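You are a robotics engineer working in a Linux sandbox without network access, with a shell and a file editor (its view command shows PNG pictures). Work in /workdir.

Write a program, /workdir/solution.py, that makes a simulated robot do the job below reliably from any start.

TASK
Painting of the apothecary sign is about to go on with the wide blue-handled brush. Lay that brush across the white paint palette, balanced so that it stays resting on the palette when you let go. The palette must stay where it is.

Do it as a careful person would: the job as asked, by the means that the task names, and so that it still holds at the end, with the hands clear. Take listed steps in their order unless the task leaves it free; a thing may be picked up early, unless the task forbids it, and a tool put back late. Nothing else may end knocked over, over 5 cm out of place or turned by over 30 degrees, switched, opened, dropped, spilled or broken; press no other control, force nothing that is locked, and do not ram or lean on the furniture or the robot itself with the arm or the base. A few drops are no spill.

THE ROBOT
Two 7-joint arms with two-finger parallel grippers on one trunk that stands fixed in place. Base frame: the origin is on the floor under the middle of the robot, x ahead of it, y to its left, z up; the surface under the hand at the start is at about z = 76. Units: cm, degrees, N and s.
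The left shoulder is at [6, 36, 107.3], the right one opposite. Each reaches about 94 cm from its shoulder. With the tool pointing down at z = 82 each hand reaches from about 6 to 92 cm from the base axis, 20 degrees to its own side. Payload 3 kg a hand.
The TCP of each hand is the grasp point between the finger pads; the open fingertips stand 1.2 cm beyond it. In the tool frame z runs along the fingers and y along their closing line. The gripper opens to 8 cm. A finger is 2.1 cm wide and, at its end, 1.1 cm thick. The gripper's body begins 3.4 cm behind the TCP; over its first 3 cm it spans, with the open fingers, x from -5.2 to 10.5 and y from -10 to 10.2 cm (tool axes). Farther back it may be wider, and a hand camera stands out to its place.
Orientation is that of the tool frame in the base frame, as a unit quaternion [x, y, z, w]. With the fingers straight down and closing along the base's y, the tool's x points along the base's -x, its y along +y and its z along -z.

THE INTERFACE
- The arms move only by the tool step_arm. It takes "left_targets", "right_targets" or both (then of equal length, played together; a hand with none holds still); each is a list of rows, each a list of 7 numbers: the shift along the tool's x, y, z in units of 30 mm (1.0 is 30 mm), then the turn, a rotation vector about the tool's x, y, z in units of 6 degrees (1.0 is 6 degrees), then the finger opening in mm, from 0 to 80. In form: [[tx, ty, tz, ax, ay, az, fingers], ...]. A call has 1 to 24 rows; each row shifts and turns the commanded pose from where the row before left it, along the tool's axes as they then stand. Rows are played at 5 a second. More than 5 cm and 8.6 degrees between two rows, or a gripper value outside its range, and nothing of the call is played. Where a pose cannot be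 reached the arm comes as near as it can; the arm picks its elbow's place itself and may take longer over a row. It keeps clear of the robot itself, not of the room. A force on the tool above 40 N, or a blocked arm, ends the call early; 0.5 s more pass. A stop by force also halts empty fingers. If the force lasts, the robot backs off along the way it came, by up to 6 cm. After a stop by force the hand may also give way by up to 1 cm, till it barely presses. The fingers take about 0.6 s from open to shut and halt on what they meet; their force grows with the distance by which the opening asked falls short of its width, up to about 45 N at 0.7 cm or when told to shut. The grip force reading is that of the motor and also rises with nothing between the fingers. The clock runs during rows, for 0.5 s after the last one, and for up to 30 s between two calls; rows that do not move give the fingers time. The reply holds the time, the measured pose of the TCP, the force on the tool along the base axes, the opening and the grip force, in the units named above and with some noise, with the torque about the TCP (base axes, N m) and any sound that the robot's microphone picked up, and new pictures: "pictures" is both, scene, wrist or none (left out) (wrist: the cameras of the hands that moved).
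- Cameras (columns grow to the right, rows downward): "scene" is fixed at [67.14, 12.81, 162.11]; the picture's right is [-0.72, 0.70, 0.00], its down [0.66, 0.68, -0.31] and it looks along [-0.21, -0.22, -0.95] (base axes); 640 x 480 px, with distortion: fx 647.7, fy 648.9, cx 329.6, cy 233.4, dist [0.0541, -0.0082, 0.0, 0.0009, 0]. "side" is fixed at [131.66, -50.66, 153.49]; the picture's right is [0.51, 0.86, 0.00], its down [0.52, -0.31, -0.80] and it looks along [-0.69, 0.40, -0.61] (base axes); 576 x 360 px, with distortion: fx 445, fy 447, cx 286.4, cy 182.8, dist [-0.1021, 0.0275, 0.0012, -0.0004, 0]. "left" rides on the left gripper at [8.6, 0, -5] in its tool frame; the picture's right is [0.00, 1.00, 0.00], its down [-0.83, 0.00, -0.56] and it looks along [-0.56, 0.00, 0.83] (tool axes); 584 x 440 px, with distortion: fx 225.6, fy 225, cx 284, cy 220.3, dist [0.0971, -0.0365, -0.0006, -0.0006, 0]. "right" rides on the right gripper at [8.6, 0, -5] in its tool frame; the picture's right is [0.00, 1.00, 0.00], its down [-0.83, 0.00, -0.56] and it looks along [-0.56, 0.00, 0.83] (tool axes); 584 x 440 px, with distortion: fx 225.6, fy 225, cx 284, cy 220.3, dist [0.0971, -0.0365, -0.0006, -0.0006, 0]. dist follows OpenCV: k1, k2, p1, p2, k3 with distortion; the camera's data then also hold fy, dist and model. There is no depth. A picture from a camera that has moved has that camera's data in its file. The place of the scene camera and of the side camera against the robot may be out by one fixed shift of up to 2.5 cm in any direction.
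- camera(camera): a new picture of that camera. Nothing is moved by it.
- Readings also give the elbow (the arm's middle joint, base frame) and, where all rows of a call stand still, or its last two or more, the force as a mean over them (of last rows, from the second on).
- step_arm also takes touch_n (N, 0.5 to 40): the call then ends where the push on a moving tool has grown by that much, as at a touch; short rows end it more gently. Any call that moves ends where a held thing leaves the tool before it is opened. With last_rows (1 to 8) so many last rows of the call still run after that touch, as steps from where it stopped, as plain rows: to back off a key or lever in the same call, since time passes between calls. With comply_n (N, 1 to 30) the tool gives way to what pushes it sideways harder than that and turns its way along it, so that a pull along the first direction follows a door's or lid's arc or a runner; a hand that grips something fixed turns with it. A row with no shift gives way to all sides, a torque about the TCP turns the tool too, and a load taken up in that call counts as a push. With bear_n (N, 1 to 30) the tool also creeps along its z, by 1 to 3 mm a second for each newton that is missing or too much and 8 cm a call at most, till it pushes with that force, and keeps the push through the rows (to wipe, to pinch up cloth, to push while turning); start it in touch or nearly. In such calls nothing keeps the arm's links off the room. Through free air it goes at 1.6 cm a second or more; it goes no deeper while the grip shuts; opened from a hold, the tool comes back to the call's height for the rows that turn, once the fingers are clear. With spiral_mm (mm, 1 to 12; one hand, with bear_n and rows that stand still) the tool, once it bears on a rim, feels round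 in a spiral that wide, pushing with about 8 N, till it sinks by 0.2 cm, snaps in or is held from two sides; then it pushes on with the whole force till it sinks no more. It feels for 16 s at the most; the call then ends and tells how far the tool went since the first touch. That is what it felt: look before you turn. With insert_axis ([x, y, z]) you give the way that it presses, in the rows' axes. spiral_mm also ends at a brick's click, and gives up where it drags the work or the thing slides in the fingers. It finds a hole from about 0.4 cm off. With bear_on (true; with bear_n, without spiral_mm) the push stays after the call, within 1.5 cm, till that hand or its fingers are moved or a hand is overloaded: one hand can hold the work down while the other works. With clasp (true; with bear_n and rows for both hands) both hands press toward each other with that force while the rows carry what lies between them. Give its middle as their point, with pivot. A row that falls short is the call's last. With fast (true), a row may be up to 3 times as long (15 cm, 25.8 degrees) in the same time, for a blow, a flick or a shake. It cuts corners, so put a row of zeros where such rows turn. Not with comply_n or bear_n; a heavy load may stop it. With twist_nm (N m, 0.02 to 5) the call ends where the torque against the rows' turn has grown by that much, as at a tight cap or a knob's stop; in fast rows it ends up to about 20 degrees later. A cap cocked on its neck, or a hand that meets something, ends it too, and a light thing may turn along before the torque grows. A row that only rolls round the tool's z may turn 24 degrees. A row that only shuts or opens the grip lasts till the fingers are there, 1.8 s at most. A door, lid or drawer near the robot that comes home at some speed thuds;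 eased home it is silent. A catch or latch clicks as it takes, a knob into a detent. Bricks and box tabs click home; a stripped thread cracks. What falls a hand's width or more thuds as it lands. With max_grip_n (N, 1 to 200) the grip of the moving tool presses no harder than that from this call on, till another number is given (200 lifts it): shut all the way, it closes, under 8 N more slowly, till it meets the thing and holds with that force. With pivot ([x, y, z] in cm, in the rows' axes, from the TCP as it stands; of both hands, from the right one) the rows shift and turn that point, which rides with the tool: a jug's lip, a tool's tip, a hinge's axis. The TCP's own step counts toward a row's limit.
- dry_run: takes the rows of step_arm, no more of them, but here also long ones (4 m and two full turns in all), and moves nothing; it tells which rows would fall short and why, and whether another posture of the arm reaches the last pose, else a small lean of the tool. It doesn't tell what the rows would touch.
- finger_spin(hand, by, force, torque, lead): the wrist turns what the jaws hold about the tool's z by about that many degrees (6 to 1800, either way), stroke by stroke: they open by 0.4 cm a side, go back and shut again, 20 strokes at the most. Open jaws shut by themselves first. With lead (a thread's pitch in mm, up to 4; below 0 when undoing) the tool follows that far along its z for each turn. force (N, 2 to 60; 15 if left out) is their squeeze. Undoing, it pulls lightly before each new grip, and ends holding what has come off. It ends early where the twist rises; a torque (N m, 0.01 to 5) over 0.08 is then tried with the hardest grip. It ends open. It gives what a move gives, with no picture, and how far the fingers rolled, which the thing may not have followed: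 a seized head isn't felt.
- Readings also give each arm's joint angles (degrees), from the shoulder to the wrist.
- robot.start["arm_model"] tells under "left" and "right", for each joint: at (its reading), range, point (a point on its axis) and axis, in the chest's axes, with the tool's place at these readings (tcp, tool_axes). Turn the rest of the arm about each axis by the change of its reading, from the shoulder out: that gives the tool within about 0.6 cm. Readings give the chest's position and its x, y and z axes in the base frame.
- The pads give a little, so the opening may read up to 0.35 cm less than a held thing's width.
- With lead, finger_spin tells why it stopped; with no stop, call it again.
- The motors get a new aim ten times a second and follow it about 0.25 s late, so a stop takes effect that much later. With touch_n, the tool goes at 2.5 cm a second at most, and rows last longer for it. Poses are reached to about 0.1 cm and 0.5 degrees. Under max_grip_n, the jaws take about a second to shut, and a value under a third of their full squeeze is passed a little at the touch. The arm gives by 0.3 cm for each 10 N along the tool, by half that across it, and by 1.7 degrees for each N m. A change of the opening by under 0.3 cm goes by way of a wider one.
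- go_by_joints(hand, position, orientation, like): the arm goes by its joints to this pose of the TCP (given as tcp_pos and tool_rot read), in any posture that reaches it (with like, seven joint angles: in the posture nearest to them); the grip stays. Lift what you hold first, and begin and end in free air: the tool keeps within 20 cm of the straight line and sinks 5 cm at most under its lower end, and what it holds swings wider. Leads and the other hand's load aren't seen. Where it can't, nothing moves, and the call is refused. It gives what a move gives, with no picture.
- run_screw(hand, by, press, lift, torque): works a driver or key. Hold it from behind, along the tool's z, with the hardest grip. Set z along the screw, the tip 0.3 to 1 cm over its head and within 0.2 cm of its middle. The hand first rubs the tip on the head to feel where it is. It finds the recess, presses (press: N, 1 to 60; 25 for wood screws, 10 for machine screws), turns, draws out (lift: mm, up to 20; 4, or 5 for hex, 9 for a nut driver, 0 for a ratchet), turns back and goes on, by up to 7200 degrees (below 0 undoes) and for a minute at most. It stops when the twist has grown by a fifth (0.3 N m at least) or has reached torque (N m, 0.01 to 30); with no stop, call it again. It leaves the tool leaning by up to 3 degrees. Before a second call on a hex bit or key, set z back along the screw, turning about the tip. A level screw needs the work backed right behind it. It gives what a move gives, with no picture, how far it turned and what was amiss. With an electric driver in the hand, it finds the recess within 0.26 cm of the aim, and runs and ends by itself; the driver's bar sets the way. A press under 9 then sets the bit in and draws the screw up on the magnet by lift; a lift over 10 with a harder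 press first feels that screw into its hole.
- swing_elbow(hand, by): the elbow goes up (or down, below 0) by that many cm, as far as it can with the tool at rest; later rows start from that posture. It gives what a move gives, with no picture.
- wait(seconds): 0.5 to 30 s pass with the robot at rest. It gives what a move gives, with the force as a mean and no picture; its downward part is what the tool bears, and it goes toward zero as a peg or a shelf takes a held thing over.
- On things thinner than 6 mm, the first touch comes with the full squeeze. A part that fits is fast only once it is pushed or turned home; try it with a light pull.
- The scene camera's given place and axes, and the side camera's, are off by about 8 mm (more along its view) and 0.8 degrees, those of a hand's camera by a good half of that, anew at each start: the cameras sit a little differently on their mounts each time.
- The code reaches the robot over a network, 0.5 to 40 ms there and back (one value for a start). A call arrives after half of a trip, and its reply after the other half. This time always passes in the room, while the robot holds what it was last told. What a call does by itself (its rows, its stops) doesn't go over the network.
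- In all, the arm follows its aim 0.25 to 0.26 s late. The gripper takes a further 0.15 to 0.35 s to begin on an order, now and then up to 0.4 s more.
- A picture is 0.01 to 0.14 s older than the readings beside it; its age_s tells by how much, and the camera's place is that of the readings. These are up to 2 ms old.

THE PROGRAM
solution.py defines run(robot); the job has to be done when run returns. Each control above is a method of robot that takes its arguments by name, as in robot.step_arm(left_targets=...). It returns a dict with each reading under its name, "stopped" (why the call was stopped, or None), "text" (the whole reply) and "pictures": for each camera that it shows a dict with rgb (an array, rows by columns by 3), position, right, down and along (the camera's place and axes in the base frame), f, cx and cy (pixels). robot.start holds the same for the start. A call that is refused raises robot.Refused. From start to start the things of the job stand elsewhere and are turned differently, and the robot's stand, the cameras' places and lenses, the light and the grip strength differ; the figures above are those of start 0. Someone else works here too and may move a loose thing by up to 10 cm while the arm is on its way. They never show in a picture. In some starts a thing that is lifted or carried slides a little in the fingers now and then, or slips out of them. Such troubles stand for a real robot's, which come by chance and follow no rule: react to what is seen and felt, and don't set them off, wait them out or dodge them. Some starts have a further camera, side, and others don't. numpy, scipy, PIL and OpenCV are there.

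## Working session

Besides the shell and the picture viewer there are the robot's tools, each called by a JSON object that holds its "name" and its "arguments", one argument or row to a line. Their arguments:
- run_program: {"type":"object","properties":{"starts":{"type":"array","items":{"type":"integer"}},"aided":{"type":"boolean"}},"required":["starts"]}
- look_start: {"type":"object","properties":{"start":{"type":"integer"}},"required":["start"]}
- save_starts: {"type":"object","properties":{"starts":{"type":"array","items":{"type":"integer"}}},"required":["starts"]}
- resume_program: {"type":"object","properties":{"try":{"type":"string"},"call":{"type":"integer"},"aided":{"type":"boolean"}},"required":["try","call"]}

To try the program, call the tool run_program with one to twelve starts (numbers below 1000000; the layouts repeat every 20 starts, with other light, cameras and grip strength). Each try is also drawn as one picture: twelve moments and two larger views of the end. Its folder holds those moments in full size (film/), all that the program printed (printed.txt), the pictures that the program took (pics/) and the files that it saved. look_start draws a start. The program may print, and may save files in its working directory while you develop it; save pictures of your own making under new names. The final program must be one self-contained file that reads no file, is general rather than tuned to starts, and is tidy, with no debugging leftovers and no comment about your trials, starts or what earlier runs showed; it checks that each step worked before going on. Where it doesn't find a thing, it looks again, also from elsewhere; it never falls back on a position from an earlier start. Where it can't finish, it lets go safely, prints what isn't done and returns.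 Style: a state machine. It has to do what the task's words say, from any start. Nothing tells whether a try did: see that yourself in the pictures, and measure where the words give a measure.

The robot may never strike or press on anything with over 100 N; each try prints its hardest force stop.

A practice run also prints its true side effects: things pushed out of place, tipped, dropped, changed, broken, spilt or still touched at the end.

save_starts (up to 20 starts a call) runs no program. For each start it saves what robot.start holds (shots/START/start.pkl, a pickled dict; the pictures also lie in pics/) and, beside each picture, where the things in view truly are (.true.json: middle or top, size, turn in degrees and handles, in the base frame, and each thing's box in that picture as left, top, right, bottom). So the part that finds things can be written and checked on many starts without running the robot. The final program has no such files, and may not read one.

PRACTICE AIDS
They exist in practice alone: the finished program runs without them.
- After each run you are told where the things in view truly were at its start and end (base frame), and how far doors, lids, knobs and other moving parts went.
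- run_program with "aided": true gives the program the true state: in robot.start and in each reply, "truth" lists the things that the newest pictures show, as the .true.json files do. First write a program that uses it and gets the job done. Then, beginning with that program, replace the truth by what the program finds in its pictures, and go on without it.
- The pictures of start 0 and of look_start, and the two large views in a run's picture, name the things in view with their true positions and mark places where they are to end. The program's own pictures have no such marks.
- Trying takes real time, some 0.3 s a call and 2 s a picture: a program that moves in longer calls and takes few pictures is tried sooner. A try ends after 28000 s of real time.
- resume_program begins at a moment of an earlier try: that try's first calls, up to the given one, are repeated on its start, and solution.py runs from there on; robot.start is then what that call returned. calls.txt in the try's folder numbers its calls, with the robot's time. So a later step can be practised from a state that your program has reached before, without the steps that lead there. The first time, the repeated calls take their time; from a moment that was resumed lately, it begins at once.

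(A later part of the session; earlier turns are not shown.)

```bash
cd /workdir; cat dev/vision.py
```

```text
"""Lay the wide blue-handled brush across the white paint palette.

A state machine: survey the table, study the palette, pick the brush up by its
handle, carry it over, lower it by touch, let go and check how it rests.
Lengths are in cm and angles in degrees, in the base frame unless noted.
"""
from collections import Counter
from dataclasses import dataclass

import cv2
import numpy as np
from scipy.optimize import least_squares, minimize
from scipy.spatial.transform import Rotation

TABLE_Z = 76.0

# The brush; stations along it count from its middle toward the bristles.
BRUSH_HALF = 10.5
BRUSH_RADIUS = 0.7
COLLAR = 0.95               # where the blue handle meets the ferrule
COLLAR_RADIUS = 0.62
BRISTLES = 9.25             # middle of the tuft
HANDLE_LENGTH = BRUSH_HALF + COLLAR

# The palette: a rounded rectangle with two rows of three wells.
PALETTE_HALF = np.array([6.22, 4.08])
PALETTE_HEIGHT = 1.2
WELL_RADIUS = 1.75
WELLS = [(a, b) for a in (-4.15, 0.0, 4.15) for b in (-1.88, 1.88)]

UP = np.array([0.0, 0.0, 1.0])


# ---------------------------------------------------------------- geometry

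def wrap(angle, period=360.0):
    return (angle + period / 2) % period - period / 2


def heading(vector):
    return float(np.degrees(np.arctan2(vector[1], vector[0])))


def direction(yaw, pitch=0.0):
    yaw, pitch = np.radians([yaw, pitch])
    return np.array([np.cos(yaw) * np.cos(pitch), np.sin(yaw) * np.cos(pitch), np.sin(pitch)])


def turned(points, yaw):
    """Plane points turned about the origin."""
    c, s = direction(yaw)[:2]
    return np.asarray(points, float) @ np.array([[c, s], [-s, c]])


def at_height(point, z):
    return np.array([point[0], point[1], z], float)


def gap(a, b):
    """Distance between two points as seen from above."""
    return float(np.hypot(a[0] - b[0], a[1] - b[1]))


@dataclass
class Brush:
    middle: np.ndarray
    yaw: float              # from the handle toward the bristles
    pitch: float = 0.0      # positive with the bristles up

    def point(self, station):
        return self.middle + station * direction(self.yaw, self.pitch)

    def local(self, points):
        """Plane points as (station, offset to the brush's left)."""
        return turned(np.asarray(points)[..., :2] - self.middle[:2], -self.yaw)

    def plane(self, local):
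        return self.middle[:2] + turned(local, self.yaw)


@dataclass
class Palette:
    middle: np.ndarray      # of its top face
    yaw: float              # of its long side
    scale: float            # its size as seen over its true size

    def inset(self, points):
        """How far plane points lie inside the rim (negative outside)."""
        local = turned(np.asarray(points)[..., :2] - self.middle[:2], -self.yaw)
        return np.min(PALETTE_HALF - np.abs(local), axis=-1)


# ------------------------------------------------------------------ vision

def project(picture, points):
    """Pixel columns and rows of points; far outside the picture where unseen."""
    offset = np.asarray(points, float) - picture["position"]
    depth = np.maximum(offset @ picture["along"], 1e-3)
    x, y = offset @ picture["right"] / depth, offset @ picture["down"] / depth
    r2 = np.minimum(x * x + y * y, 10.0)
    k1, k2, p1, p2, k3 = picture.get("dist", (0.0,) * 5)
    gain = 1 + r2 * (k1 + r2 * (k2 + r2 * k3))
    u = (x * gain + 2 * p1 * x * y + p2 * (r2 + 2 * x * x)) * picture["f"] + picture["cx"]
    v = (y * gain + p1 * (r2 + 2 * y * y) + 2 * p2 * x * y) * picture.get("fy", picture["f"]) + picture["cy"]
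    rows, columns = picture["rgb"].shape[:2]
    seen = r2 < 1.3 * (rows ** 2 + columns ** 2) / (2 * picture["f"]) ** 2
    return np.where(seen, u, -1e3), np.where(seen, v, -1e3)


def table_colour(picture):
    """The colour of the table: the bluish grey that fills most of every picture."""
    small = cv2.resize(picture["rgb"], None, fx=0.125, fy=0.125, interpolation=cv2.INTER_AREA)
    pixels = small.reshape(-1, 3).astype(np.float32) + 1
    grey = (pixels.min(1) > 0.6 * pixels.max(1)) & (pixels.max(1) > 50)
    if grey.any():
        pixels = pixels[grey]
    blueness = pixels[:, 2] / pixels[:, 0]
    low, high = np.percentile(blueness, [45, 80])
    pixels = pixels[(blueness >= low) & (blueness <= high)]
    return pixels.mean(0)


class TopView:
    """A picture redrawn on a level plane, in colours relative to the table's."""

    def __init__(self, picture, centre, half, z, cell):
        self.eye = np.asarray(picture["position"], float)
        self.z, self.cell = z, cell
        self.origin = np.asarray(centre[:2], float) - half
        steps = np.arange(int(2 * half / cell) + 1) * cell
        self.xy = np.stack(np.meshgrid(self.origin[0] + steps, self.origin[1] + steps), axis=-1)
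        u, v = project(picture, np.dstack([self.xy, np.full(self.xy.shape[:2], z)]))
        rows, columns = picture["rgb"].shape[:2]
        self.valid = (u >= 0) & (u <= columns - 1) & (v >= 0) & (v <= rows - 1)
        smooth = cv2.GaussianBlur(picture["rgb"].astype(np.float32), (0, 0), 0.6)
        self.rgb = cv2.remap(smooth / table_colour(picture), u.astype(np.float32), v.astype(np.float32),
                             cv2.INTER_LINEAR, borderMode=cv2.BORDER_REPLICATE)

    def sample(self, layer, points):
        """Values of a layer of this view at plane points; zero outside it."""
        points = np.asarray(points, float)
        cells = ((points[..., :2] - self.origin) / self.cell).astype(np.float32).reshape(1, -1, 2)
        values = cv2.remap(layer.astype(np.float32, copy=False), cells, None, cv2.INTER_LINEAR)
        return values.reshape(points.shape[:-1] + layer.shape[2:])

    def gradient(self, blur):
        """Per channel, the relative change of brightness per cm along x and y."""
        level = np.log(cv2.GaussianBlur(self.rgb, (0, 0), blur / self.cell) + 0.25)
        inner = cv2.erode(self.valid.astype(np.uint8), np.ones((7, 7), np.uint8))[..., None]
        scale = inner / np.float32(8 * self.cell)
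        return cv2.Sobel(level, cv2.CV_32F, 1, 0) * scale, cv2.Sobel(level, cv2.CV_32F, 0, 1) * scale


@dataclass
class Sighting:
    """Marks on the brush, given as points on their lines of sight."""
    eye: np.ndarray
    tip: np.ndarray
    collar: np.ndarray
    bristles: np.ndarray | None

    def misses(self, brush):
        """Offsets of a supposed brush from the lines of sight, across and along it."""
        axis = direction(brush.yaw, brush.pitch)
        outward = self.eye - brush.middle - ((self.eye - brush.middle) @ axis) * axis
        outward /= np.linalg.norm(outward)
        across = np.cross(axis, outward)
        misses = []
        for seen, station, radius, trust in ((self.tip, -BRUSH_HALF, 0.0, 0.4),
                                             (self.collar, COLLAR, COLLAR_RADIUS, 1.0),
                                             (self.bristles, BRISTLES, 0.2, 1.0)):
            if seen is not None:
                sight = (seen - self.eye) / np.linalg.norm(seen - self.eye)
                miss = np.cross(brush.point(station) + radius * outward - self.eye, sight)
                misses += [miss @ np.cross(sight, across), trust * (miss @ across)]
        return np.array(misses)


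def blue_bars(view, least_blue, shortest):
    """The long, slender blue patches of a view, as (thin end, thick end)."""
    red, green, blue = np.moveaxis(view.rgb, 2, 0)
    mask = view.valid & (blue - red > least_blue) & (blue > 1.12 * red) & (green > red)
    count, labels, stats, _ = cv2.connectedComponentsWithStats(mask.astype(np.uint8))
    for label in range(1, count):
        if not 2.5 < stats[label, cv2.CC_STAT_AREA] * view.cell ** 2 < 45.0:
            continue
        points = view.xy[labels == label]
        centre = points.mean(0)
        axis, normal = np.linalg.svd(points - centre, full_matrices=False)[2]
        along, across = (points - centre) @ axis, (points - centre) @ normal
        core = along[np.abs(across) < 0.2]
        if len(core) > 20 and shortest < np.ptp(core) < 18.0 and across.std() < min(0.9, 0.13 * np.ptp(core)):
            ends = centre + core.min() * axis, centre + core.max() * axis
            yield ends if core.max() < -core.min() else ends[::-1]


def find_bristles(view, tip, collar):
    """The middle of the tan tuft that this handle points at, or None."""
    red, green, blue = np.moveaxis(view.rgb, 2, 0)
    local = turned(view.xy - collar, -heading(collar - tip)) * HANDLE_LENGTH / gap(tip, collar)
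    window = (np.abs(local[..., 0] + COLLAR - BRISTLES) < 4.5) & (np.abs(local[..., 1]) < 2.4)
    tan = window & view.valid & (red - blue > 0.16) & (red > 1.2 * blue) & (green > 1.08 * blue) & (red > green)
    count, labels, stats, _ = cv2.connectedComponentsWithStats(tan.astype(np.uint8))
    if count < 2:
        return None
    tuft = labels == 1 + np.argmax(stats[1:, cv2.CC_STAT_AREA])
    rim = cv2.dilate(tuft.astype(np.uint8), np.ones((3, 3), np.uint8)).astype(bool)
    if not 2.5 < tuft.sum() * view.cell ** 2 < 14.0 or not view.valid[rim].all():
        return None
    return view.xy[tuft].mean(0)


def sight_brush(picture, near, radius, z, cell=0.1, yaw=None):
    """The brush in a picture, or None.

    It is known by its bristles or, should they be out of view, by its expected yaw.
    """
    view = TopView(picture, near, radius + BRUSH_HALF + 2, z, cell)
    for least_blue in (0.07, 0.13):
        for thin, thick in blue_bars(view, least_blue, 8.0):
            beyond = 0.03 * (thick - thin)
            if view.sample(view.valid, [thin - beyond, thick + beyond]).min() < 0.9:
                continue
            for tip, collar in ((thin, thick), (thick, thin)):
                if yaw is not None and abs(wrap(heading(collar - tip) - yaw)) > 30:
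                    continue
                bristles = find_bristles(view, tip, collar)
                if bristles is not None:
                    return Sighting(view.eye, at_height(tip, z), at_height(collar, z), at_height(bristles, z))
                if yaw is not None:
                    return Sighting(view.eye, at_height(tip, z), at_height(collar, z), None)
    return None


def track_brush(picture, expected):
    """From close by, where the far end fades, the brush by its collar alone, or None.

    It keeps the height and pitch of the expected brush.
    """
    z = expected.point(COLLAR)[2] + COLLAR_RADIUS
    view = TopView(picture, expected.middle, 8, z, 0.05)
    for least_blue in (0.07, 0.04, 0.13):
        for ends in blue_bars(view, least_blue, 3.0):
            back, collar = sorted(ends, key=lambda end: expected.local(end)[0])
            yaw = expected.yaw + wrap(heading(collar - back) - expected.yaw)
            if abs(yaw - expected.yaw) < 25 and abs(expected.local(collar)[1]) < 3:
                middle = collar - COLLAR * direction(yaw)[:2]
                return Brush(at_height(middle, expected.middle[2]), yaw, expected.pitch)
    return None


def fit_brush(sightings, z=None):
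    """The brush that explains the sightings best, and its worst miss.

    With z it is taken to lie level at that height.
    """
    last = sightings[-1]

    def brush(v):
        return Brush(v[:3], v[3], v[4]) if z is None else Brush(at_height(v, z), v[3])

    guess = np.array([*last.collar, heading(last.collar - last.tip), 0.0])
    fit = least_squares(lambda v: np.concatenate([s.misses(brush(v)) for s in sightings]), guess)
    return brush(fit.x), float(np.abs(fit.fun).max())


def palette_contours():
    """Points on the rim and round the wells, and the angles of their normals."""
    points, normals = [], []
    for side, (reach, span) in enumerate([PALETTE_HALF, PALETTE_HALF[::-1]] * 2):
        offsets = np.arange(0.8 - span, span - 0.7, 0.2)
        points.append(turned(np.c_[np.full_like(offsets, reach), offsets], 90 * side))
        normals.append(np.full_like(offsets, np.radians(90 * side)))
    angles = np.linspace(0, 2 * np.pi, 36, endpoint=False)
    for well in WELLS:
        points.append(well + WELL_RADIUS * np.c_[np.cos(angles), np.sin(angles)])
        normals.append(angles)
    return np.vstack(points), np.concatenate(normals)


def edge_field(view, blur):
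    """Edge directions as doubled angles, so that faint and strong edges count alike."""
    gx, gy = view.gradient(blur)
    strength = (gx * gx + gy * gy).mean(2) + 0.12 ** 2
    return np.dstack([(gx * gx - gy * gy).mean(2) / strength, (2 * gx * gy).mean(2) / strength])


def is_white(view, palette):
    """Whether the flat between the wells is colourless and no darker than the table."""
    spots = [(a, b) for a in (-5.7, -2.07, 2.07, 5.7) for b in (-3.5, 0.0, 3.5)]
    colours = view.sample(view.rgb, palette.middle[:2] + turned(spots, palette.yaw))
    return np.count_nonzero((colours.min(1) > 0.8) & (colours.min(1) > 0.8 * colours.max(1))) >= 4


def find_palette(picture, near, radius, least_match=0.52):
    """The palette in a picture, by the edges of its rim and wells, or None."""
    z = TABLE_Z + PALETTE_HEIGHT
    points, normals = palette_contours()

    def pattern(yaw):
        doubled = 2 * (normals + np.radians(yaw))
        return np.c_[np.cos(doubled), np.sin(doubled)] / len(normals)

    coarse = TopView(picture, near, radius + 8, z, 0.2)
    field = edge_field(coarse, 0.22)
    size = int(np.linalg.norm(PALETTE_HALF) / coarse.cell) + 1
    best = (-1.0, None)
    for yaw in range(0, 180, 4):
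        cells = np.rint(turned(points, yaw) / coarse.cell).astype(int) + size
        kernel = np.zeros((2 * size + 1, 2 * size + 1, 2), np.float32)
        np.add.at(kernel, (cells[:, 1], cells[:, 0]), pattern(yaw))
        _, score, _, (column, row) = cv2.minMaxLoc(cv2.matchTemplate(field, kernel, cv2.TM_CCORR))
        if score > best[0]:
            best = (score, [*coarse.xy[row + size, column + size], yaw, 1.0])

    fine = TopView(picture, best[1], 10, z, 0.1)
    field = edge_field(fine, 0.13)

    def mismatch(v):
        return -np.sum(fine.sample(field, v[:2] + v[3] * turned(points, v[2])) * pattern(v[2]))

    fits = []
    for scale in (0.95, 1.0, 1.05):
        start = np.array(best[1]) * [1, 1, 1, scale]
        simplex = np.vstack([start, start + np.diag([0.2, 0.2, 2.0, 0.02])])
        fits.append(minimize(mismatch, start, method="Nelder-Mead",
                             options={"initial_simplex": simplex, "xatol": 0.01, "fatol": 1e-3}))
    fit = min(fits, key=lambda f: f.fun)
    palette = Palette(at_height(fit.x, z), wrap(fit.x[2], 180), fit.x[3])
    if -fit.fun < least_match or abs(palette.scale - 1) > 0.12 or not is_white(fine, palette):
        return None
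    return palette


class Clearance:
    """How far each spot of the table is from the nearest thing on it."""

    def __init__(self, picture, centre, half, left_out):
        self.view = view = TopView(picture, centre, half, TABLE_Z + 0.8, 0.1)
        edges = np.hypot(*view.gradient(0.15)).max(2) > 0.4
        coloured = view.rgb.min(2) + 0.1 < 0.7 * (view.rgb.max(2) + 0.1)
        clutter = (edges | coloured | ~view.valid) & ~left_out(view.xy)
        _, labels, stats, _ = cv2.connectedComponentsWithStats(clutter.astype(np.uint8))
        extent = np.hypot(stats[:, cv2.CC_STAT_WIDTH], stats[:, cv2.CC_STAT_HEIGHT]) * view.cell
        free = (labels == 0) | (extent[labels] < 3.2)       # specks of paint are no obstacle
        self.distance = cv2.distanceTransform(free.astype(np.uint8), cv2.DIST_L2, 5) * view.cell

    def crowding(self, points, wanted):
        """0 where all points have the wanted room, rising to 1 as they lose it."""
        lack = np.clip(1 - self.view.sample(self.distance, points) / wanted, 0, 1) ** 2
        return float(lack.max() + lack.mean()) / 2
```

```bash
cd /workdir; cat dev/control.py; cat dev/logtail.py; cat dev/build.sh
```

```text
# -------------------------------------------------------------------- arms

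FINGER_REACH = 1.2          # fingertips beyond the TCP
FINGER_HALF_WIDTH = 1.05
CAMERA_OFFSET = 8.6         # hand camera from the TCP, along the tool's x
WIDE, NARROW, AJAR, SHUT = 80, 42, 32, 0        # finger openings in mm
HANDLE_GRIP = (0.7, 1.9)    # finger gap that means the handle is held

CARRY_Z = TABLE_Z + 8.5
VIEW_Z = TABLE_Z + 20.0
HIGH_Z = TABLE_Z + 30.0
TABLE_MIDDLE = (62.0, 0.0)
TABLE_RADIUS = 35.0


@dataclass
class Pose:
    """A hand with its fingers down."""
    position: np.ndarray
    yaw: float              # heading of the camera's side of the hand
    lean: float = 0.0       # fingers tipped toward that side

    @property
    def rotation(self):
        return Rotation.from_euler("ZYX", [self.yaw, -self.lean, 180], degrees=True)

    def at(self, z):
        return Pose(at_height(self.position, z), self.yaw, self.lean)

    def fingertip_z(self):
        lean = np.radians(abs(self.lean))
        return self.position[2] - FINGER_REACH * np.cos(lean) - FINGER_HALF_WIDTH * np.sin(lean)


@dataclass
class Grip:
    """How the brush sits in the hand, with the camera over its bristle end."""
    station: float          # where the pads are on the brush
    lean: float             # of the hand while the brush is level

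    def hand_pose(self, brush):
        lean = self.lean + brush.pitch
        pose = Pose(brush.point(self.station), brush.yaw, lean)
        depth = pose.position[2] - pose.fingertip_z()
        return pose.at(pose.position[2] + depth - BRUSH_RADIUS + 0.15)


class Arm:
    def __init__(self, robot, side, readings):
        self.robot, self.side, self.readings = robot, side, readings
        self.opening = WIDE
        self.camera_error = 0.0     # how much farther back the hand camera sits than it says
        model = robot.start["arm_model"][side]
        joints, tool_z = np.array(model["point"]), np.array(model["tool_axes"][2])
        self.shoulder = robot.start["chest position"] + joints[1] @ np.array(robot.start["chest axes"])
        self.length = np.linalg.norm(joints[3] - joints[1]) + np.linalg.norm(joints[5] - joints[3])
        hand = model["tcp"] - joints[5]
        self.hand_length = hand @ tool_z
        self.hand_offset = np.linalg.norm(hand - self.hand_length * tool_z)
        self.roll_sense = np.sign(np.dot(model["axis"][6], tool_z))
        self.roll_range = model["range"][6]

    @property
    def width(self):
        return self.readings[self.side + "_width"]

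    @property
    def picture(self):
        """The newest picture of the hand camera, its place corrected."""
        picture = self.readings["pictures"][self.side]
        return dict(picture, position=picture["position"] - self.camera_error * picture["along"])

    @property
    def pose(self):
        """The measured pose, its yaw counted on as the wrist is wound."""
        position = np.array(self.readings[self.side + "_tcp_pos"])
        yaw, pitch, _ = Rotation.from_quat(self.readings[self.side + "_tool_rot"]).as_euler("ZYX", degrees=True)
        wound = self.yaw_for_roll(position, self.readings[self.side + "_joint angles"][6])
        return Pose(position, wound + wrap(yaw - wound), -pitch)

    def yaw_for_roll(self, position, roll):
        return heading(position - self.shoulder) + 180 - self.roll_sense * roll

    def spare_roll(self, pose):
        """Degrees left to the wrist's nearer stop, with the elbow up."""
        off_middle = wrap(pose.yaw - self.yaw_for_roll(pose.position, np.mean(self.roll_range)))
        return np.ptp(self.roll_range) / 2 - abs(off_middle)

    def spare_reach(self, pose):
        """How much farther the arm could stretch at this pose."""
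        fingers = direction(pose.yaw, pose.lean - 90)
        span = pose.position - self.hand_length * fingers - self.shoulder
        along = span @ fingers
        return self.length - np.hypot(along, np.linalg.norm(span - along * fingers) - self.hand_offset)

    def within_reach(self, pose):
        """The pose, drawn toward the shoulder if need be."""
        inward = -direction(heading(pose.position - self.shoulder))
        return Pose(pose.position + max(0.0, 1.5 - self.spare_reach(pose)) * inward, pose.yaw, pose.lean)

    def rows(self, poses, step, turn):
        """Rows that go straight from the present pose through the given ones."""
        rows, start = [], self.pose
        position, rotation = start.position, Rotation.from_quat(self.readings[self.side + "_tool_rot"])
        for goal in poses:
            yaw, lean = goal.yaw - start.yaw, goal.lean - start.lean
            travel = goal.position - start.position
            count = int(max(np.linalg.norm(travel) / step, np.hypot(yaw, lean) / turn)) + 1
            for share in np.arange(1, count + 1) / count:
                via = Pose(start.position + share * travel, start.yaw + share * yaw, start.lean + share * lean)
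                shift = rotation.inv().apply(via.position - position) / 3.0
                twist = (rotation.inv() * via.rotation).as_rotvec(degrees=True) / 6.0
                rows.append([*shift.tolist(), *twist.tolist(), self.opening])
                position, rotation = via.position, via.rotation
            start = goal
        return rows

    def route(self, *poses):
        """The poses, their yaws wound so that the arm can pass through them, or None."""
        middle = self.yaw_for_roll(poses[-1].position, np.mean(self.roll_range))
        off_middle = wrap(poses[-1].yaw - middle)
        for last in (middle + off_middle, middle + off_middle - np.copysign(360, off_middle)):
            wound = [Pose(p.position, last + wrap(p.yaw - last), p.lean) for p in poses]
            try:
                reply = self.robot.dry_run(**{self.side + "_targets": self.rows(wound, 15.0, 30.0)[:24]})
            except self.robot.Refused:
                continue
            if "fall short" not in reply["text"]:
                return wound
        return None

    def play(self, rows, look, **options):
        """Play rows; tells why they were stopped, or None."""
        for first in range(0, len(rows), 24):
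            last = first + 24 >= len(rows)
            self.readings.update(self.robot.step_arm(
                **{self.side + "_targets": rows[first:first + 24]},
                pictures="wrist" if look and last else "none", **options))
            if self.readings["stopped"]:
                if look and not last:
                    self.look()
                break
        return self.readings["stopped"]

    def rest(self, count):
        return [[0.0] * 6 + [self.opening]] * count

    def move(self, *poses, look=False, step=3.5, **options):
        return self.play(self.rows(poses, step, 7.5) + self.rest(2), look, **options)

    def nudge(self, pose, **options):
        """Move to a nearby pose without winding the wrist round."""
        yaw = self.pose.yaw
        return self.move(Pose(pose.position, yaw + wrap(pose.yaw - yaw), pose.lean), **options)

    def travel(self, pose, look=False):
        """Rise, cross over and come down to a pose; False if the arm can't."""
        z = max(pose.position[2], min(self.pose.position[2], VIEW_Z))
        if self.pose.position[2] < z - 1:
            self.move(self.pose.at(z))
        route = self.route(pose.at(z), pose)
        return route is not None and not self.move(*route, look=look)

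    def set_fingers(self, opening, look=False):
        self.opening = opening
        self.play(self.rest(3), look)

    def look(self):
        self.readings["pictures"] = self.robot.camera(camera=self.side)["pictures"]
        return self.picture

    def park(self):
        """Go high up and out to the arm's own side."""
        spot = self.shoulder + [38.0, np.sign(self.shoulder[1]) * 6.0, 0.0]
        if gap(self.pose.position, spot) > 3:
            self.travel(Pose(at_height(spot, HIGH_Z), 180.0))


# ---------------------------------------------------------------- planning

GRIPS = ([Grip(station, 0.0) for station in (0.0, -1.0, -2.0, -3.0)]
         + [Grip(-3.0, lean) for lean in (3.0, 6.0, 9.0, 12.0)] + [Grip(-4.0, 15.0)])
BRUSH_ENDS = [(-10.5, 0.0), (-9.5, 0.0), (-8.5, 0.0), (-7.5, 0.0)] + [
    (station, side) for station in (7.5, 9.0, 10.5) for side in (-1.25, 0.0, 1.25)]
BRUSH_WHOLE = BRUSH_ENDS + [(station, side) for station in (-6, -3, 0, 3, 6) for side in (-3.0, 0.0, 3.0)]
FINGERTIPS = [(station, side) for station in (-1.0, 0.0, 1.0) for side in (-3.2, -2.2, 2.2, 3.2)]


def rests_on_palette(palette, clearance):
    """Ways to lay the brush over the palette's middle, as (cost, brush)."""
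    z = palette.middle[2] + BRUSH_RADIUS
    rests = []
    for yaw in range(0, 360, 3):
        skew = abs(wrap(yaw - palette.yaw, 180)) / 90
        for shift in (-0.6, 0.0, 0.6):
            brush = Brush(at_height(palette.middle, z) + shift * direction(yaw), yaw)
            rests.append((8 * clearance.crowding(brush.plane(BRUSH_ENDS), 1.8) + 2 * skew + abs(shift), brush))
    return rests


def rests_on_table(clearance, centre):
    """Ways to put the brush down on bare table round a point, as (cost, brush)."""
    rests = []
    for x in range(-12, 13, 3):
        for y in range(-12, 13, 3):
            for yaw in range(0, 360, 30):
                brush = Brush(at_height(np.add(centre[:2], [x, y]), TABLE_Z + BRUSH_RADIUS), yaw)
                rests.append((20 * clearance.crowding(brush.plane(BRUSH_WHOLE), 4.0) + np.hypot(x, y) / 10, brush))
    return rests


def strain(arm, pose, roll_needed):
    """A cost for coming near the limits of reach and wrist; infinite beyond them."""
    reach, roll = arm.spare_reach(pose), arm.spare_roll(pose)
    if reach < 0.4 or roll < roll_needed:
        return np.inf
    return 2 * max(0.0, 1.5 - reach) + max(0.0, 20 - roll) / 20


def best_rest(arm, grip, rests):
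    """The cheapest of the rests that the arm reaches with this grip, as (cost, brush)."""
    best = (np.inf, None)
    for cost, brush in sorted(rests, key=lambda rest: rest[0]):
        if cost >= best[0]:
            break
        cost += strain(arm, grip.hand_pose(brush), 6.0)
        if cost < best[0]:
            best = (cost, brush)
    return best


def ranked_grips(arm, brush, clearance, rests):
    """The grips that let the arm both take the brush and lay it down, best first."""
    costs = []
    for grip in GRIPS:
        cost = abs(grip.station + 1) / 3 + grip.lean / 8 + strain(arm, grip.hand_pose(brush), -np.inf)
        cost += 3 * clearance.crowding(brush.plane(np.add(FINGERTIPS, [grip.station, 0])), 1.2)
        costs.append(cost + best_rest(arm, grip, rests)[0])
    return [GRIPS[i] for i in np.argsort(costs) if np.isfinite(costs[i])]


class HeldBrush:
    """Follows the brush in the fingers by comparing hand pictures with the first."""

    def __init__(self, picture, hand, seen):
        self.picture, self.hand, self.seen = picture, hand, seen

    def grip(self, picture):
        """The present grip, or None if the handle can't be made out."""
        seen = track_brush(dict(self.picture, rgb=picture["rgb"]), self.seen)
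        if seen is None:
            return None
        return Grip(float(seen.local(self.hand.position)[0]), self.hand.lean - seen.pitch)


# ----------------------------------------------------------- state machine

class GiveUp(Exception):
    pass


class Job:
    """Each state is a method that does one step, checks it and returns the next state."""

    VISITS = 6             # to any one state, before giving up

    def __init__(self, robot):
        self.robot = robot
        self.readings = dict(robot.start)
        self.arms = [Arm(robot, side, self.readings) for side in ("left", "right")]
        self.layer = None           # the arm that lays the brush on the palette
        self.arm = None             # the arm at work
        self.palette = None
        self.palette_rests = []
        self.rests = []             # where the arm at work may lay the brush
        self.brush = None
        self.grip = None
        self.held = None
        self.misses = 0

    def run(self):
        visits = Counter()
        state = self.survey
        try:
            while state is not None:
                visits[state.__name__] += 1
                if visits[state.__name__] > self.VISITS:
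                    raise GiveUp(f"the step '{state.__name__}' keeps failing")
                state = state()
        except (GiveUp, self.robot.Refused) as reason:
            self.let_go()
            print(f"Not done: the brush is not known to rest on the palette; {reason}.")

    # Helpers

    def other(self, arm):
        return self.arms[1 - self.arms.index(arm)]

    def holding(self):
        return self.arm.opening == SHUT and HANDLE_GRIP[0] < self.arm.width < HANDLE_GRIP[1]

    def fixed_pictures(self):
        for name in ("scene", "side"):
            if name in self.robot.start["pictures"]:
                yield self.robot.camera(camera=name)["pictures"][name]

    def views(self):
        """Ever more thorough looks at the table."""
        yield from self.fixed_pictures()
        for arm in self.arms:
            arm.park()
        yield from self.fixed_pictures()
        for arm in sorted(self.arms, key=lambda a: a is not self.arm):
            outward = np.sign(arm.shoulder[1])
            for x, y, yaw in ((58, 5, 180), (72, 8, 180), (42, 5, 180), (60, 5, 180 + 90 * outward)):
                if arm.travel(Pose(np.array([x, y * outward, HIGH_Z - 4]), yaw), look=True):
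                    yield arm.picture
            arm.park()

    def search(self, detect, name):
        for picture in self.views():
            found = detect(picture)
            if found is not None:
                return found
        raise GiveUp(f"the {name} can't be found")

    def locate_brush(self):
        """Find the brush roughly, wherever it lies."""
        z = TABLE_Z + BRUSH_RADIUS
        sighting = self.search(lambda p: sight_brush(p, TABLE_MIDDLE, TABLE_RADIUS, z, 0.15), "brush")
        self.brush = fit_brush([sighting], z)[0]

    def choose_rests(self, picture):
        palette = self.palette
        clearance = Clearance(picture, palette.middle, 16, lambda xy: palette.inset(xy) > -1.6)
        self.palette_rests = rests_on_palette(palette, clearance)

    def lower_by_touch(self, z, force):
        """Sink to a height unless something is felt first; tells whether it was."""
        return bool(self.arm.move(self.arm.pose.at(z), step=0.08, touch_n=force, look=True))

    def back_off(self):
        """Open the fingers a little and draw the hand straight up."""
        self.held = None
        self.arm.set_fingers(max(AJAR, self.arm.opening))
        self.arm.move(self.arm.pose.at(max(CARRY_Z, self.arm.pose.position[2])), step=1.5)

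    def let_go(self):
        """End safely: put down what is held and take the hand away."""
        if self.arm is None:
            return
        try:
            if self.holding():
                self.lower_by_touch(TABLE_Z + FINGER_REACH, 3.0)
            self.back_off()
            self.arm.park()
        except self.robot.Refused as reason:
            print(f"The hand could not be withdrawn: {reason}")

    # States

    def survey(self):
        """Find the palette roughly and pick the arm that is nearer to it."""
        self.palette = self.search(lambda p: find_palette(p, TABLE_MIDDLE, TABLE_RADIUS), "palette")
        self.layer = self.arm = min(self.arms, key=lambda arm: gap(arm.shoulder, self.palette.middle))
        self.other(self.arm).park()
        self.locate_brush()
        return self.study_palette

    def study_palette(self):
        """Measure the palette and the room round it with the hand camera."""
        arm = self.arm
        outward = heading(self.palette.middle - arm.shoulder)
        spot = at_height(self.palette.middle, VIEW_Z + 2) - 4 * direction(outward)
        if not arm.travel(arm.within_reach(Pose(spot, outward + 180)), look=True):
            raise GiveUp("the hand can't get above the palette")
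        palette = find_palette(arm.picture, self.palette.middle, 14)
        if palette is None:
            return self.survey
        shift, self.palette = gap(palette.middle, self.palette.middle), palette
        if shift > 5:
            return self.study_palette
        height = arm.picture["position"][2] - palette.middle[2]
        arm.camera_error += (height - height / palette.scale) / arm.picture["along"][2]
        self.palette = find_palette(arm.picture, palette.middle, 3) or palette
        self.choose_rests(arm.picture)
        return self.aim

    def find_brush(self):
        self.locate_brush()
        return self.aim

    def aim(self):
        """Measure the brush from two places, plan the grip and hover over it."""
        arm, z = self.arm, TABLE_Z + BRUSH_RADIUS
        arm.opening = WIDE
        aside = np.copysign(9.0, self.brush.local(arm.shoulder)[1])
        spot = at_height(self.brush.plane([12 - CAMERA_OFFSET, aside]), VIEW_Z)
        if not arm.travel(arm.within_reach(Pose(spot, self.brush.yaw)), look=True):
            return self.change_hands
        high = arm.picture
        first = sight_brush(high, self.brush.middle, 14, z) or sight_brush(high, self.brush.middle, 14, z,
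                                                                           yaw=self.brush.yaw)
        if first is None:
            return self.find_brush
        expected, brush = self.brush, fit_brush([first], z)[0]
        self.brush = brush
        if gap(brush.middle, expected.middle) > 4.5 or first.bristles is None:
            return self.aim

        arm.nudge(arm.within_reach(Pose(at_height(brush.point(2.0), CARRY_Z + 1), brush.yaw)), look=True)
        second = sight_brush(arm.picture, brush.middle, 12, z, yaw=brush.yaw)
        if second is None:
            return self.aim
        in_space, miss = fit_brush([first, second])
        self.brush = fit_brush([second], z)[0]
        if miss > 0.5:
            return self.aim
        if max(in_space.point(-BRUSH_HALF)[2], in_space.point(BRUSH_HALF)[2]) > z + 1.2 or in_space.middle[2] > z + 0.8:
            self.brush = in_space

        clearance = Clearance(high, brush.middle, 12, lambda xy: np.abs(brush.local(xy)[..., 1]) < 1.7)
        self.rests = self.palette_rests if arm is self.layer else self.table_rests
        grips = ranked_grips(arm, self.brush, clearance, self.rests)
        for grip in grips[self.misses % 3:] + grips:
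            pose = grip.hand_pose(self.brush)
            route = arm.route(pose.at(pose.position[2] + 4), pose)
            if route is not None and abs(route[0].yaw - arm.pose.yaw) < 90:
                self.grip, arm.opening = grip, NARROW
                arm.move(route[0])
                return self.grasp
        return self.change_hands

    def change_hands(self):
        raise GiveUp("the brush is out of reach")

    def grasp(self):
        """Come down round the handle, see that it is still there and shut the fingers."""
        arm, brush = self.arm, self.brush
        goal = self.grip.hand_pose(brush)
        if not arm.move(arm.pose.at(goal.position[2] + 0.6), step=0.3, touch_n=3.0):
            self.lower_by_touch(goal.position[2], 3.0)
        seen = track_brush(arm.look(), brush)
        if seen is not None:
            station, aside = seen.local(arm.pose.position)
            if abs(station - self.grip.station) < 1.5 and abs(aside) < 1.3 and abs(seen.yaw - brush.yaw) < 12:
                if arm.pose.position[2] < goal.position[2] + 0.4:
                    return self.shut
                self.misses += 1
        self.back_off()
        return self.aim

    def shut(self):
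        """Close on the handle and note how it sits in the fingers."""
        arm = self.arm
        arm.set_fingers(SHUT, look=True)
        seen = track_brush(arm.picture, self.brush)
        if not self.holding() or seen is None:
            self.misses += 1
            self.back_off()
            return self.aim
        self.held = HeldBrush(arm.picture, arm.pose, seen)
        return self.lift

    def lift(self):
        arm = self.arm
        arm.move(arm.pose.at(max(CARRY_Z, arm.pose.position[2] + 4)), step=1.2, look=True)
        return self.carry if self.holding() else self.lost

    def lost(self):
        """The brush has left the fingers: get clear and look for it."""
        self.back_off()
        self.arm.opening = WIDE
        self.arm.move(self.arm.pose.at(VIEW_Z), look=True)
        z = TABLE_Z + BRUSH_RADIUS
        sighting = sight_brush(self.arm.picture, self.arm.pose.position, 15, z)
        if sighting is None:
            return self.find_brush
        self.brush = fit_brush([sighting], z)[0]
        return self.aim

    def carry(self):
        """Bring the brush over its place."""
        arm = self.arm
        self.grip = self.held.grip(arm.picture) or self.grip
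        self.rest = best_rest(arm, self.grip, self.rests)[1]
        if self.rest is None:
            raise GiveUp("the palette is out of reach")
        pose = self.grip.hand_pose(self.rest)
        route = arm.route(pose.at(CARRY_Z), pose)
        if route is None:
            self.rests = [rest for rest in self.rests if abs(wrap(rest[1].yaw - self.rest.yaw)) > 7]
            return self.carry
        stopped = arm.move(route[0], step=2.5, look=True)
        if not self.holding():
            return self.lost
        return self.carry if stopped else self.line_up

    def line_up(self):
        """See that palette and brush are as planned, and come down close."""
        arm = self.arm
        palette = find_palette(arm.picture, self.palette.middle, 4, 0.4)
        if palette is None:
            raise GiveUp("palette gone")
        self.rest = Brush(self.rest.middle + palette.middle - self.palette.middle, self.rest.yaw)
        self.palette = palette
        self.grip = self.held.grip(arm.picture) or self.grip
        pose = self.grip.hand_pose(self.rest)
        arm.nudge(pose.at(pose.position[2] + 1.2), step=0.8, look=True)
        return self.lower if self.holding() else self.lost

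    def lower(self):
        """Set the brush down by touch."""
        arm = self.arm
        self.grip = self.held.grip(arm.picture) or self.grip
        goal = self.grip.hand_pose(self.rest)
        touched = self.lower_by_touch(goal.position[2] - 1.0, 2.5)
        if not self.holding():
            return self.lost
        return self.release

    def release(self):
        self.back_off()
        return self.check

    def check(self):
        """See from two places that the brush lies level over the palette's middle."""
        arm, z = self.arm, self.rest.middle[2]
        arm.set_fingers(WIDE, look=True)
        first = sight_brush(arm.picture, self.rest.middle, 8, z, yaw=self.rest.yaw)
        pose = arm.pose
        aside = np.copysign(6.0, self.rest.local(arm.shoulder)[1]) * direction(pose.yaw + 90)
        arm.move(Pose(pose.position + aside + 9 * UP, pose.yaw, pose.lean), look=True)
        second = sight_brush(arm.picture, self.rest.middle, 8, z, yaw=self.rest.yaw)
        palette = find_palette(arm.picture, self.palette.middle, 4, 0.4)
        brush, miss = fit_brush([first, second])
        self.brush = brush
        return self.finish

    def finish(self):
        self.arm.park()
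        print("Done: the brush rests across the palette.")


def run(robot):
    Job(robot).run()


# ======== development logger (not part of the final program)
import functools as _ft, pickle as _pk
_LOG=open('log.txt','w'); _S={'T':{}, 'n':0}
def _f(x):
    if isinstance(x,Brush): return 'Brush(%.1f %.1f %.1f y%.0f p%.1f)'%(*x.middle,wrap(x.yaw),x.pitch)
    if isinstance(x,Palette): return 'Pal(%.1f %.1f y%.0f s%.3f)'%(*x.middle[:2],x.yaw,x.scale)
    if isinstance(x,Grip): return 'Grip(%.2f l%.1f)'%(x.station,x.lean)
    if isinstance(x,Sighting): return 'Sight(L%.1f b%d)'%(gap(x.tip,x.collar),x.bristles is not None)
    if isinstance(x,tuple): return ' '.join(map(_f,x))
    if isinstance(x,float): return '%.2f'%x
    return str(x)
def _w(*a): print(*a,file=_LOG,flush=True)
def _trace(fn):
    @_ft.wraps(fn)
    def g(*a,**k):
        r=fn(*a,**k); _w('      ',fn.__name__,_f(r)); return r
    return g
fit_brush=_trace(fit_brush); track_brush=_trace(track_brush); find_palette=_trace(find_palette); sight_brush=_trace(sight_brush); HeldBrush.grip=_trace(HeldBrush.grip)
for _n,_fn in list(vars(Job).items()):
    if callable(_fn) and _fn.__code__.co_argcount==1 and _n not in ('run','holding','fixed_pictures','views'):
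        def _mk(fn):
            @_ft.wraps(fn)
            def g(self):
                _w('STATE',fn.__name__,_f(self.grip),_f(getattr(self,'rest',None))); return fn(self)
            return g
        setattr(Job,_n,_mk(_fn))
class _Spy:
    def __init__(s,r): s.r=r; s.start={k:v for k,v in r.start.items() if k!='truth'}; s.Refused=r.Refused
    def __getattr__(s,n):
        def g(**k):
            L=getattr(s.r,n)(**k); _S['n']+=1
            if n=='dry_run':
                if 'short' in L['text']: _w('   dry',L['text'][:150])
                return L
            for t in L.get('truth',None) or []: _S['T'][t['name']]=t
            b=_S['T'].get('varnish brush'); h='left' if 'left_targets' in k else 'right'; msg=''
            if b and L.get('pictures'):
                msg='| B %s %s %s'%(b['centre'],b['yaw'],b['tilt'])+' ft%s'%b['foot_top_z']
                if h+'_tcp_pos' in L: msg+=' in tool %s'%np.round(Rotation.from_quat(L[h+'_tool_rot']).inv().apply(np.array(b['centre'])-L[h+'_tcp_pos']),1)
            if h+'_tcp_pos' in L: _w('  #%d'%_S['n'],L['t'],h[0],L[h+'_tcp_pos'],'q7',L[h+'_joint angles'][6],'w',L[h+'_width'],L[h+'_gripper_force'],'fz',L[h+'_contact_force'][2],msg,(L['stopped'] or '')[:110],L.get('sound',''))
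            else: _w('  #%d'%_S['n'],n,k,msg)
            if L.get('pictures'): _S.setdefault('pics',[]).append((_S['n'],{c:{a:v for a,v in p.items() if a!='rgb'} for c,p in L['pictures'].items()},b))
            return {a:v for a,v in L.items() if a!='truth'}
        return g
def run(robot):
    Job(_Spy(robot)).run()
    _pk.dump(_S.get('pics'),open('pics.pkl','wb'))
cd /workdir/dev; if [ "$1" = final ]; then cat vision.py control.py > ../solution.py; else cat vision.py control.py logtail.py $1 > ../solution.py; fi; python3 -m py_compile ../solution.py
```

```bash
cd /workdir; sh dev/build.sh; ls runs | tail -10
```

```text
005_start1
005_start4
006_start22
006_start23
006_start25
006_start26
006_start27
006_start28
006_start29
006_start4
```

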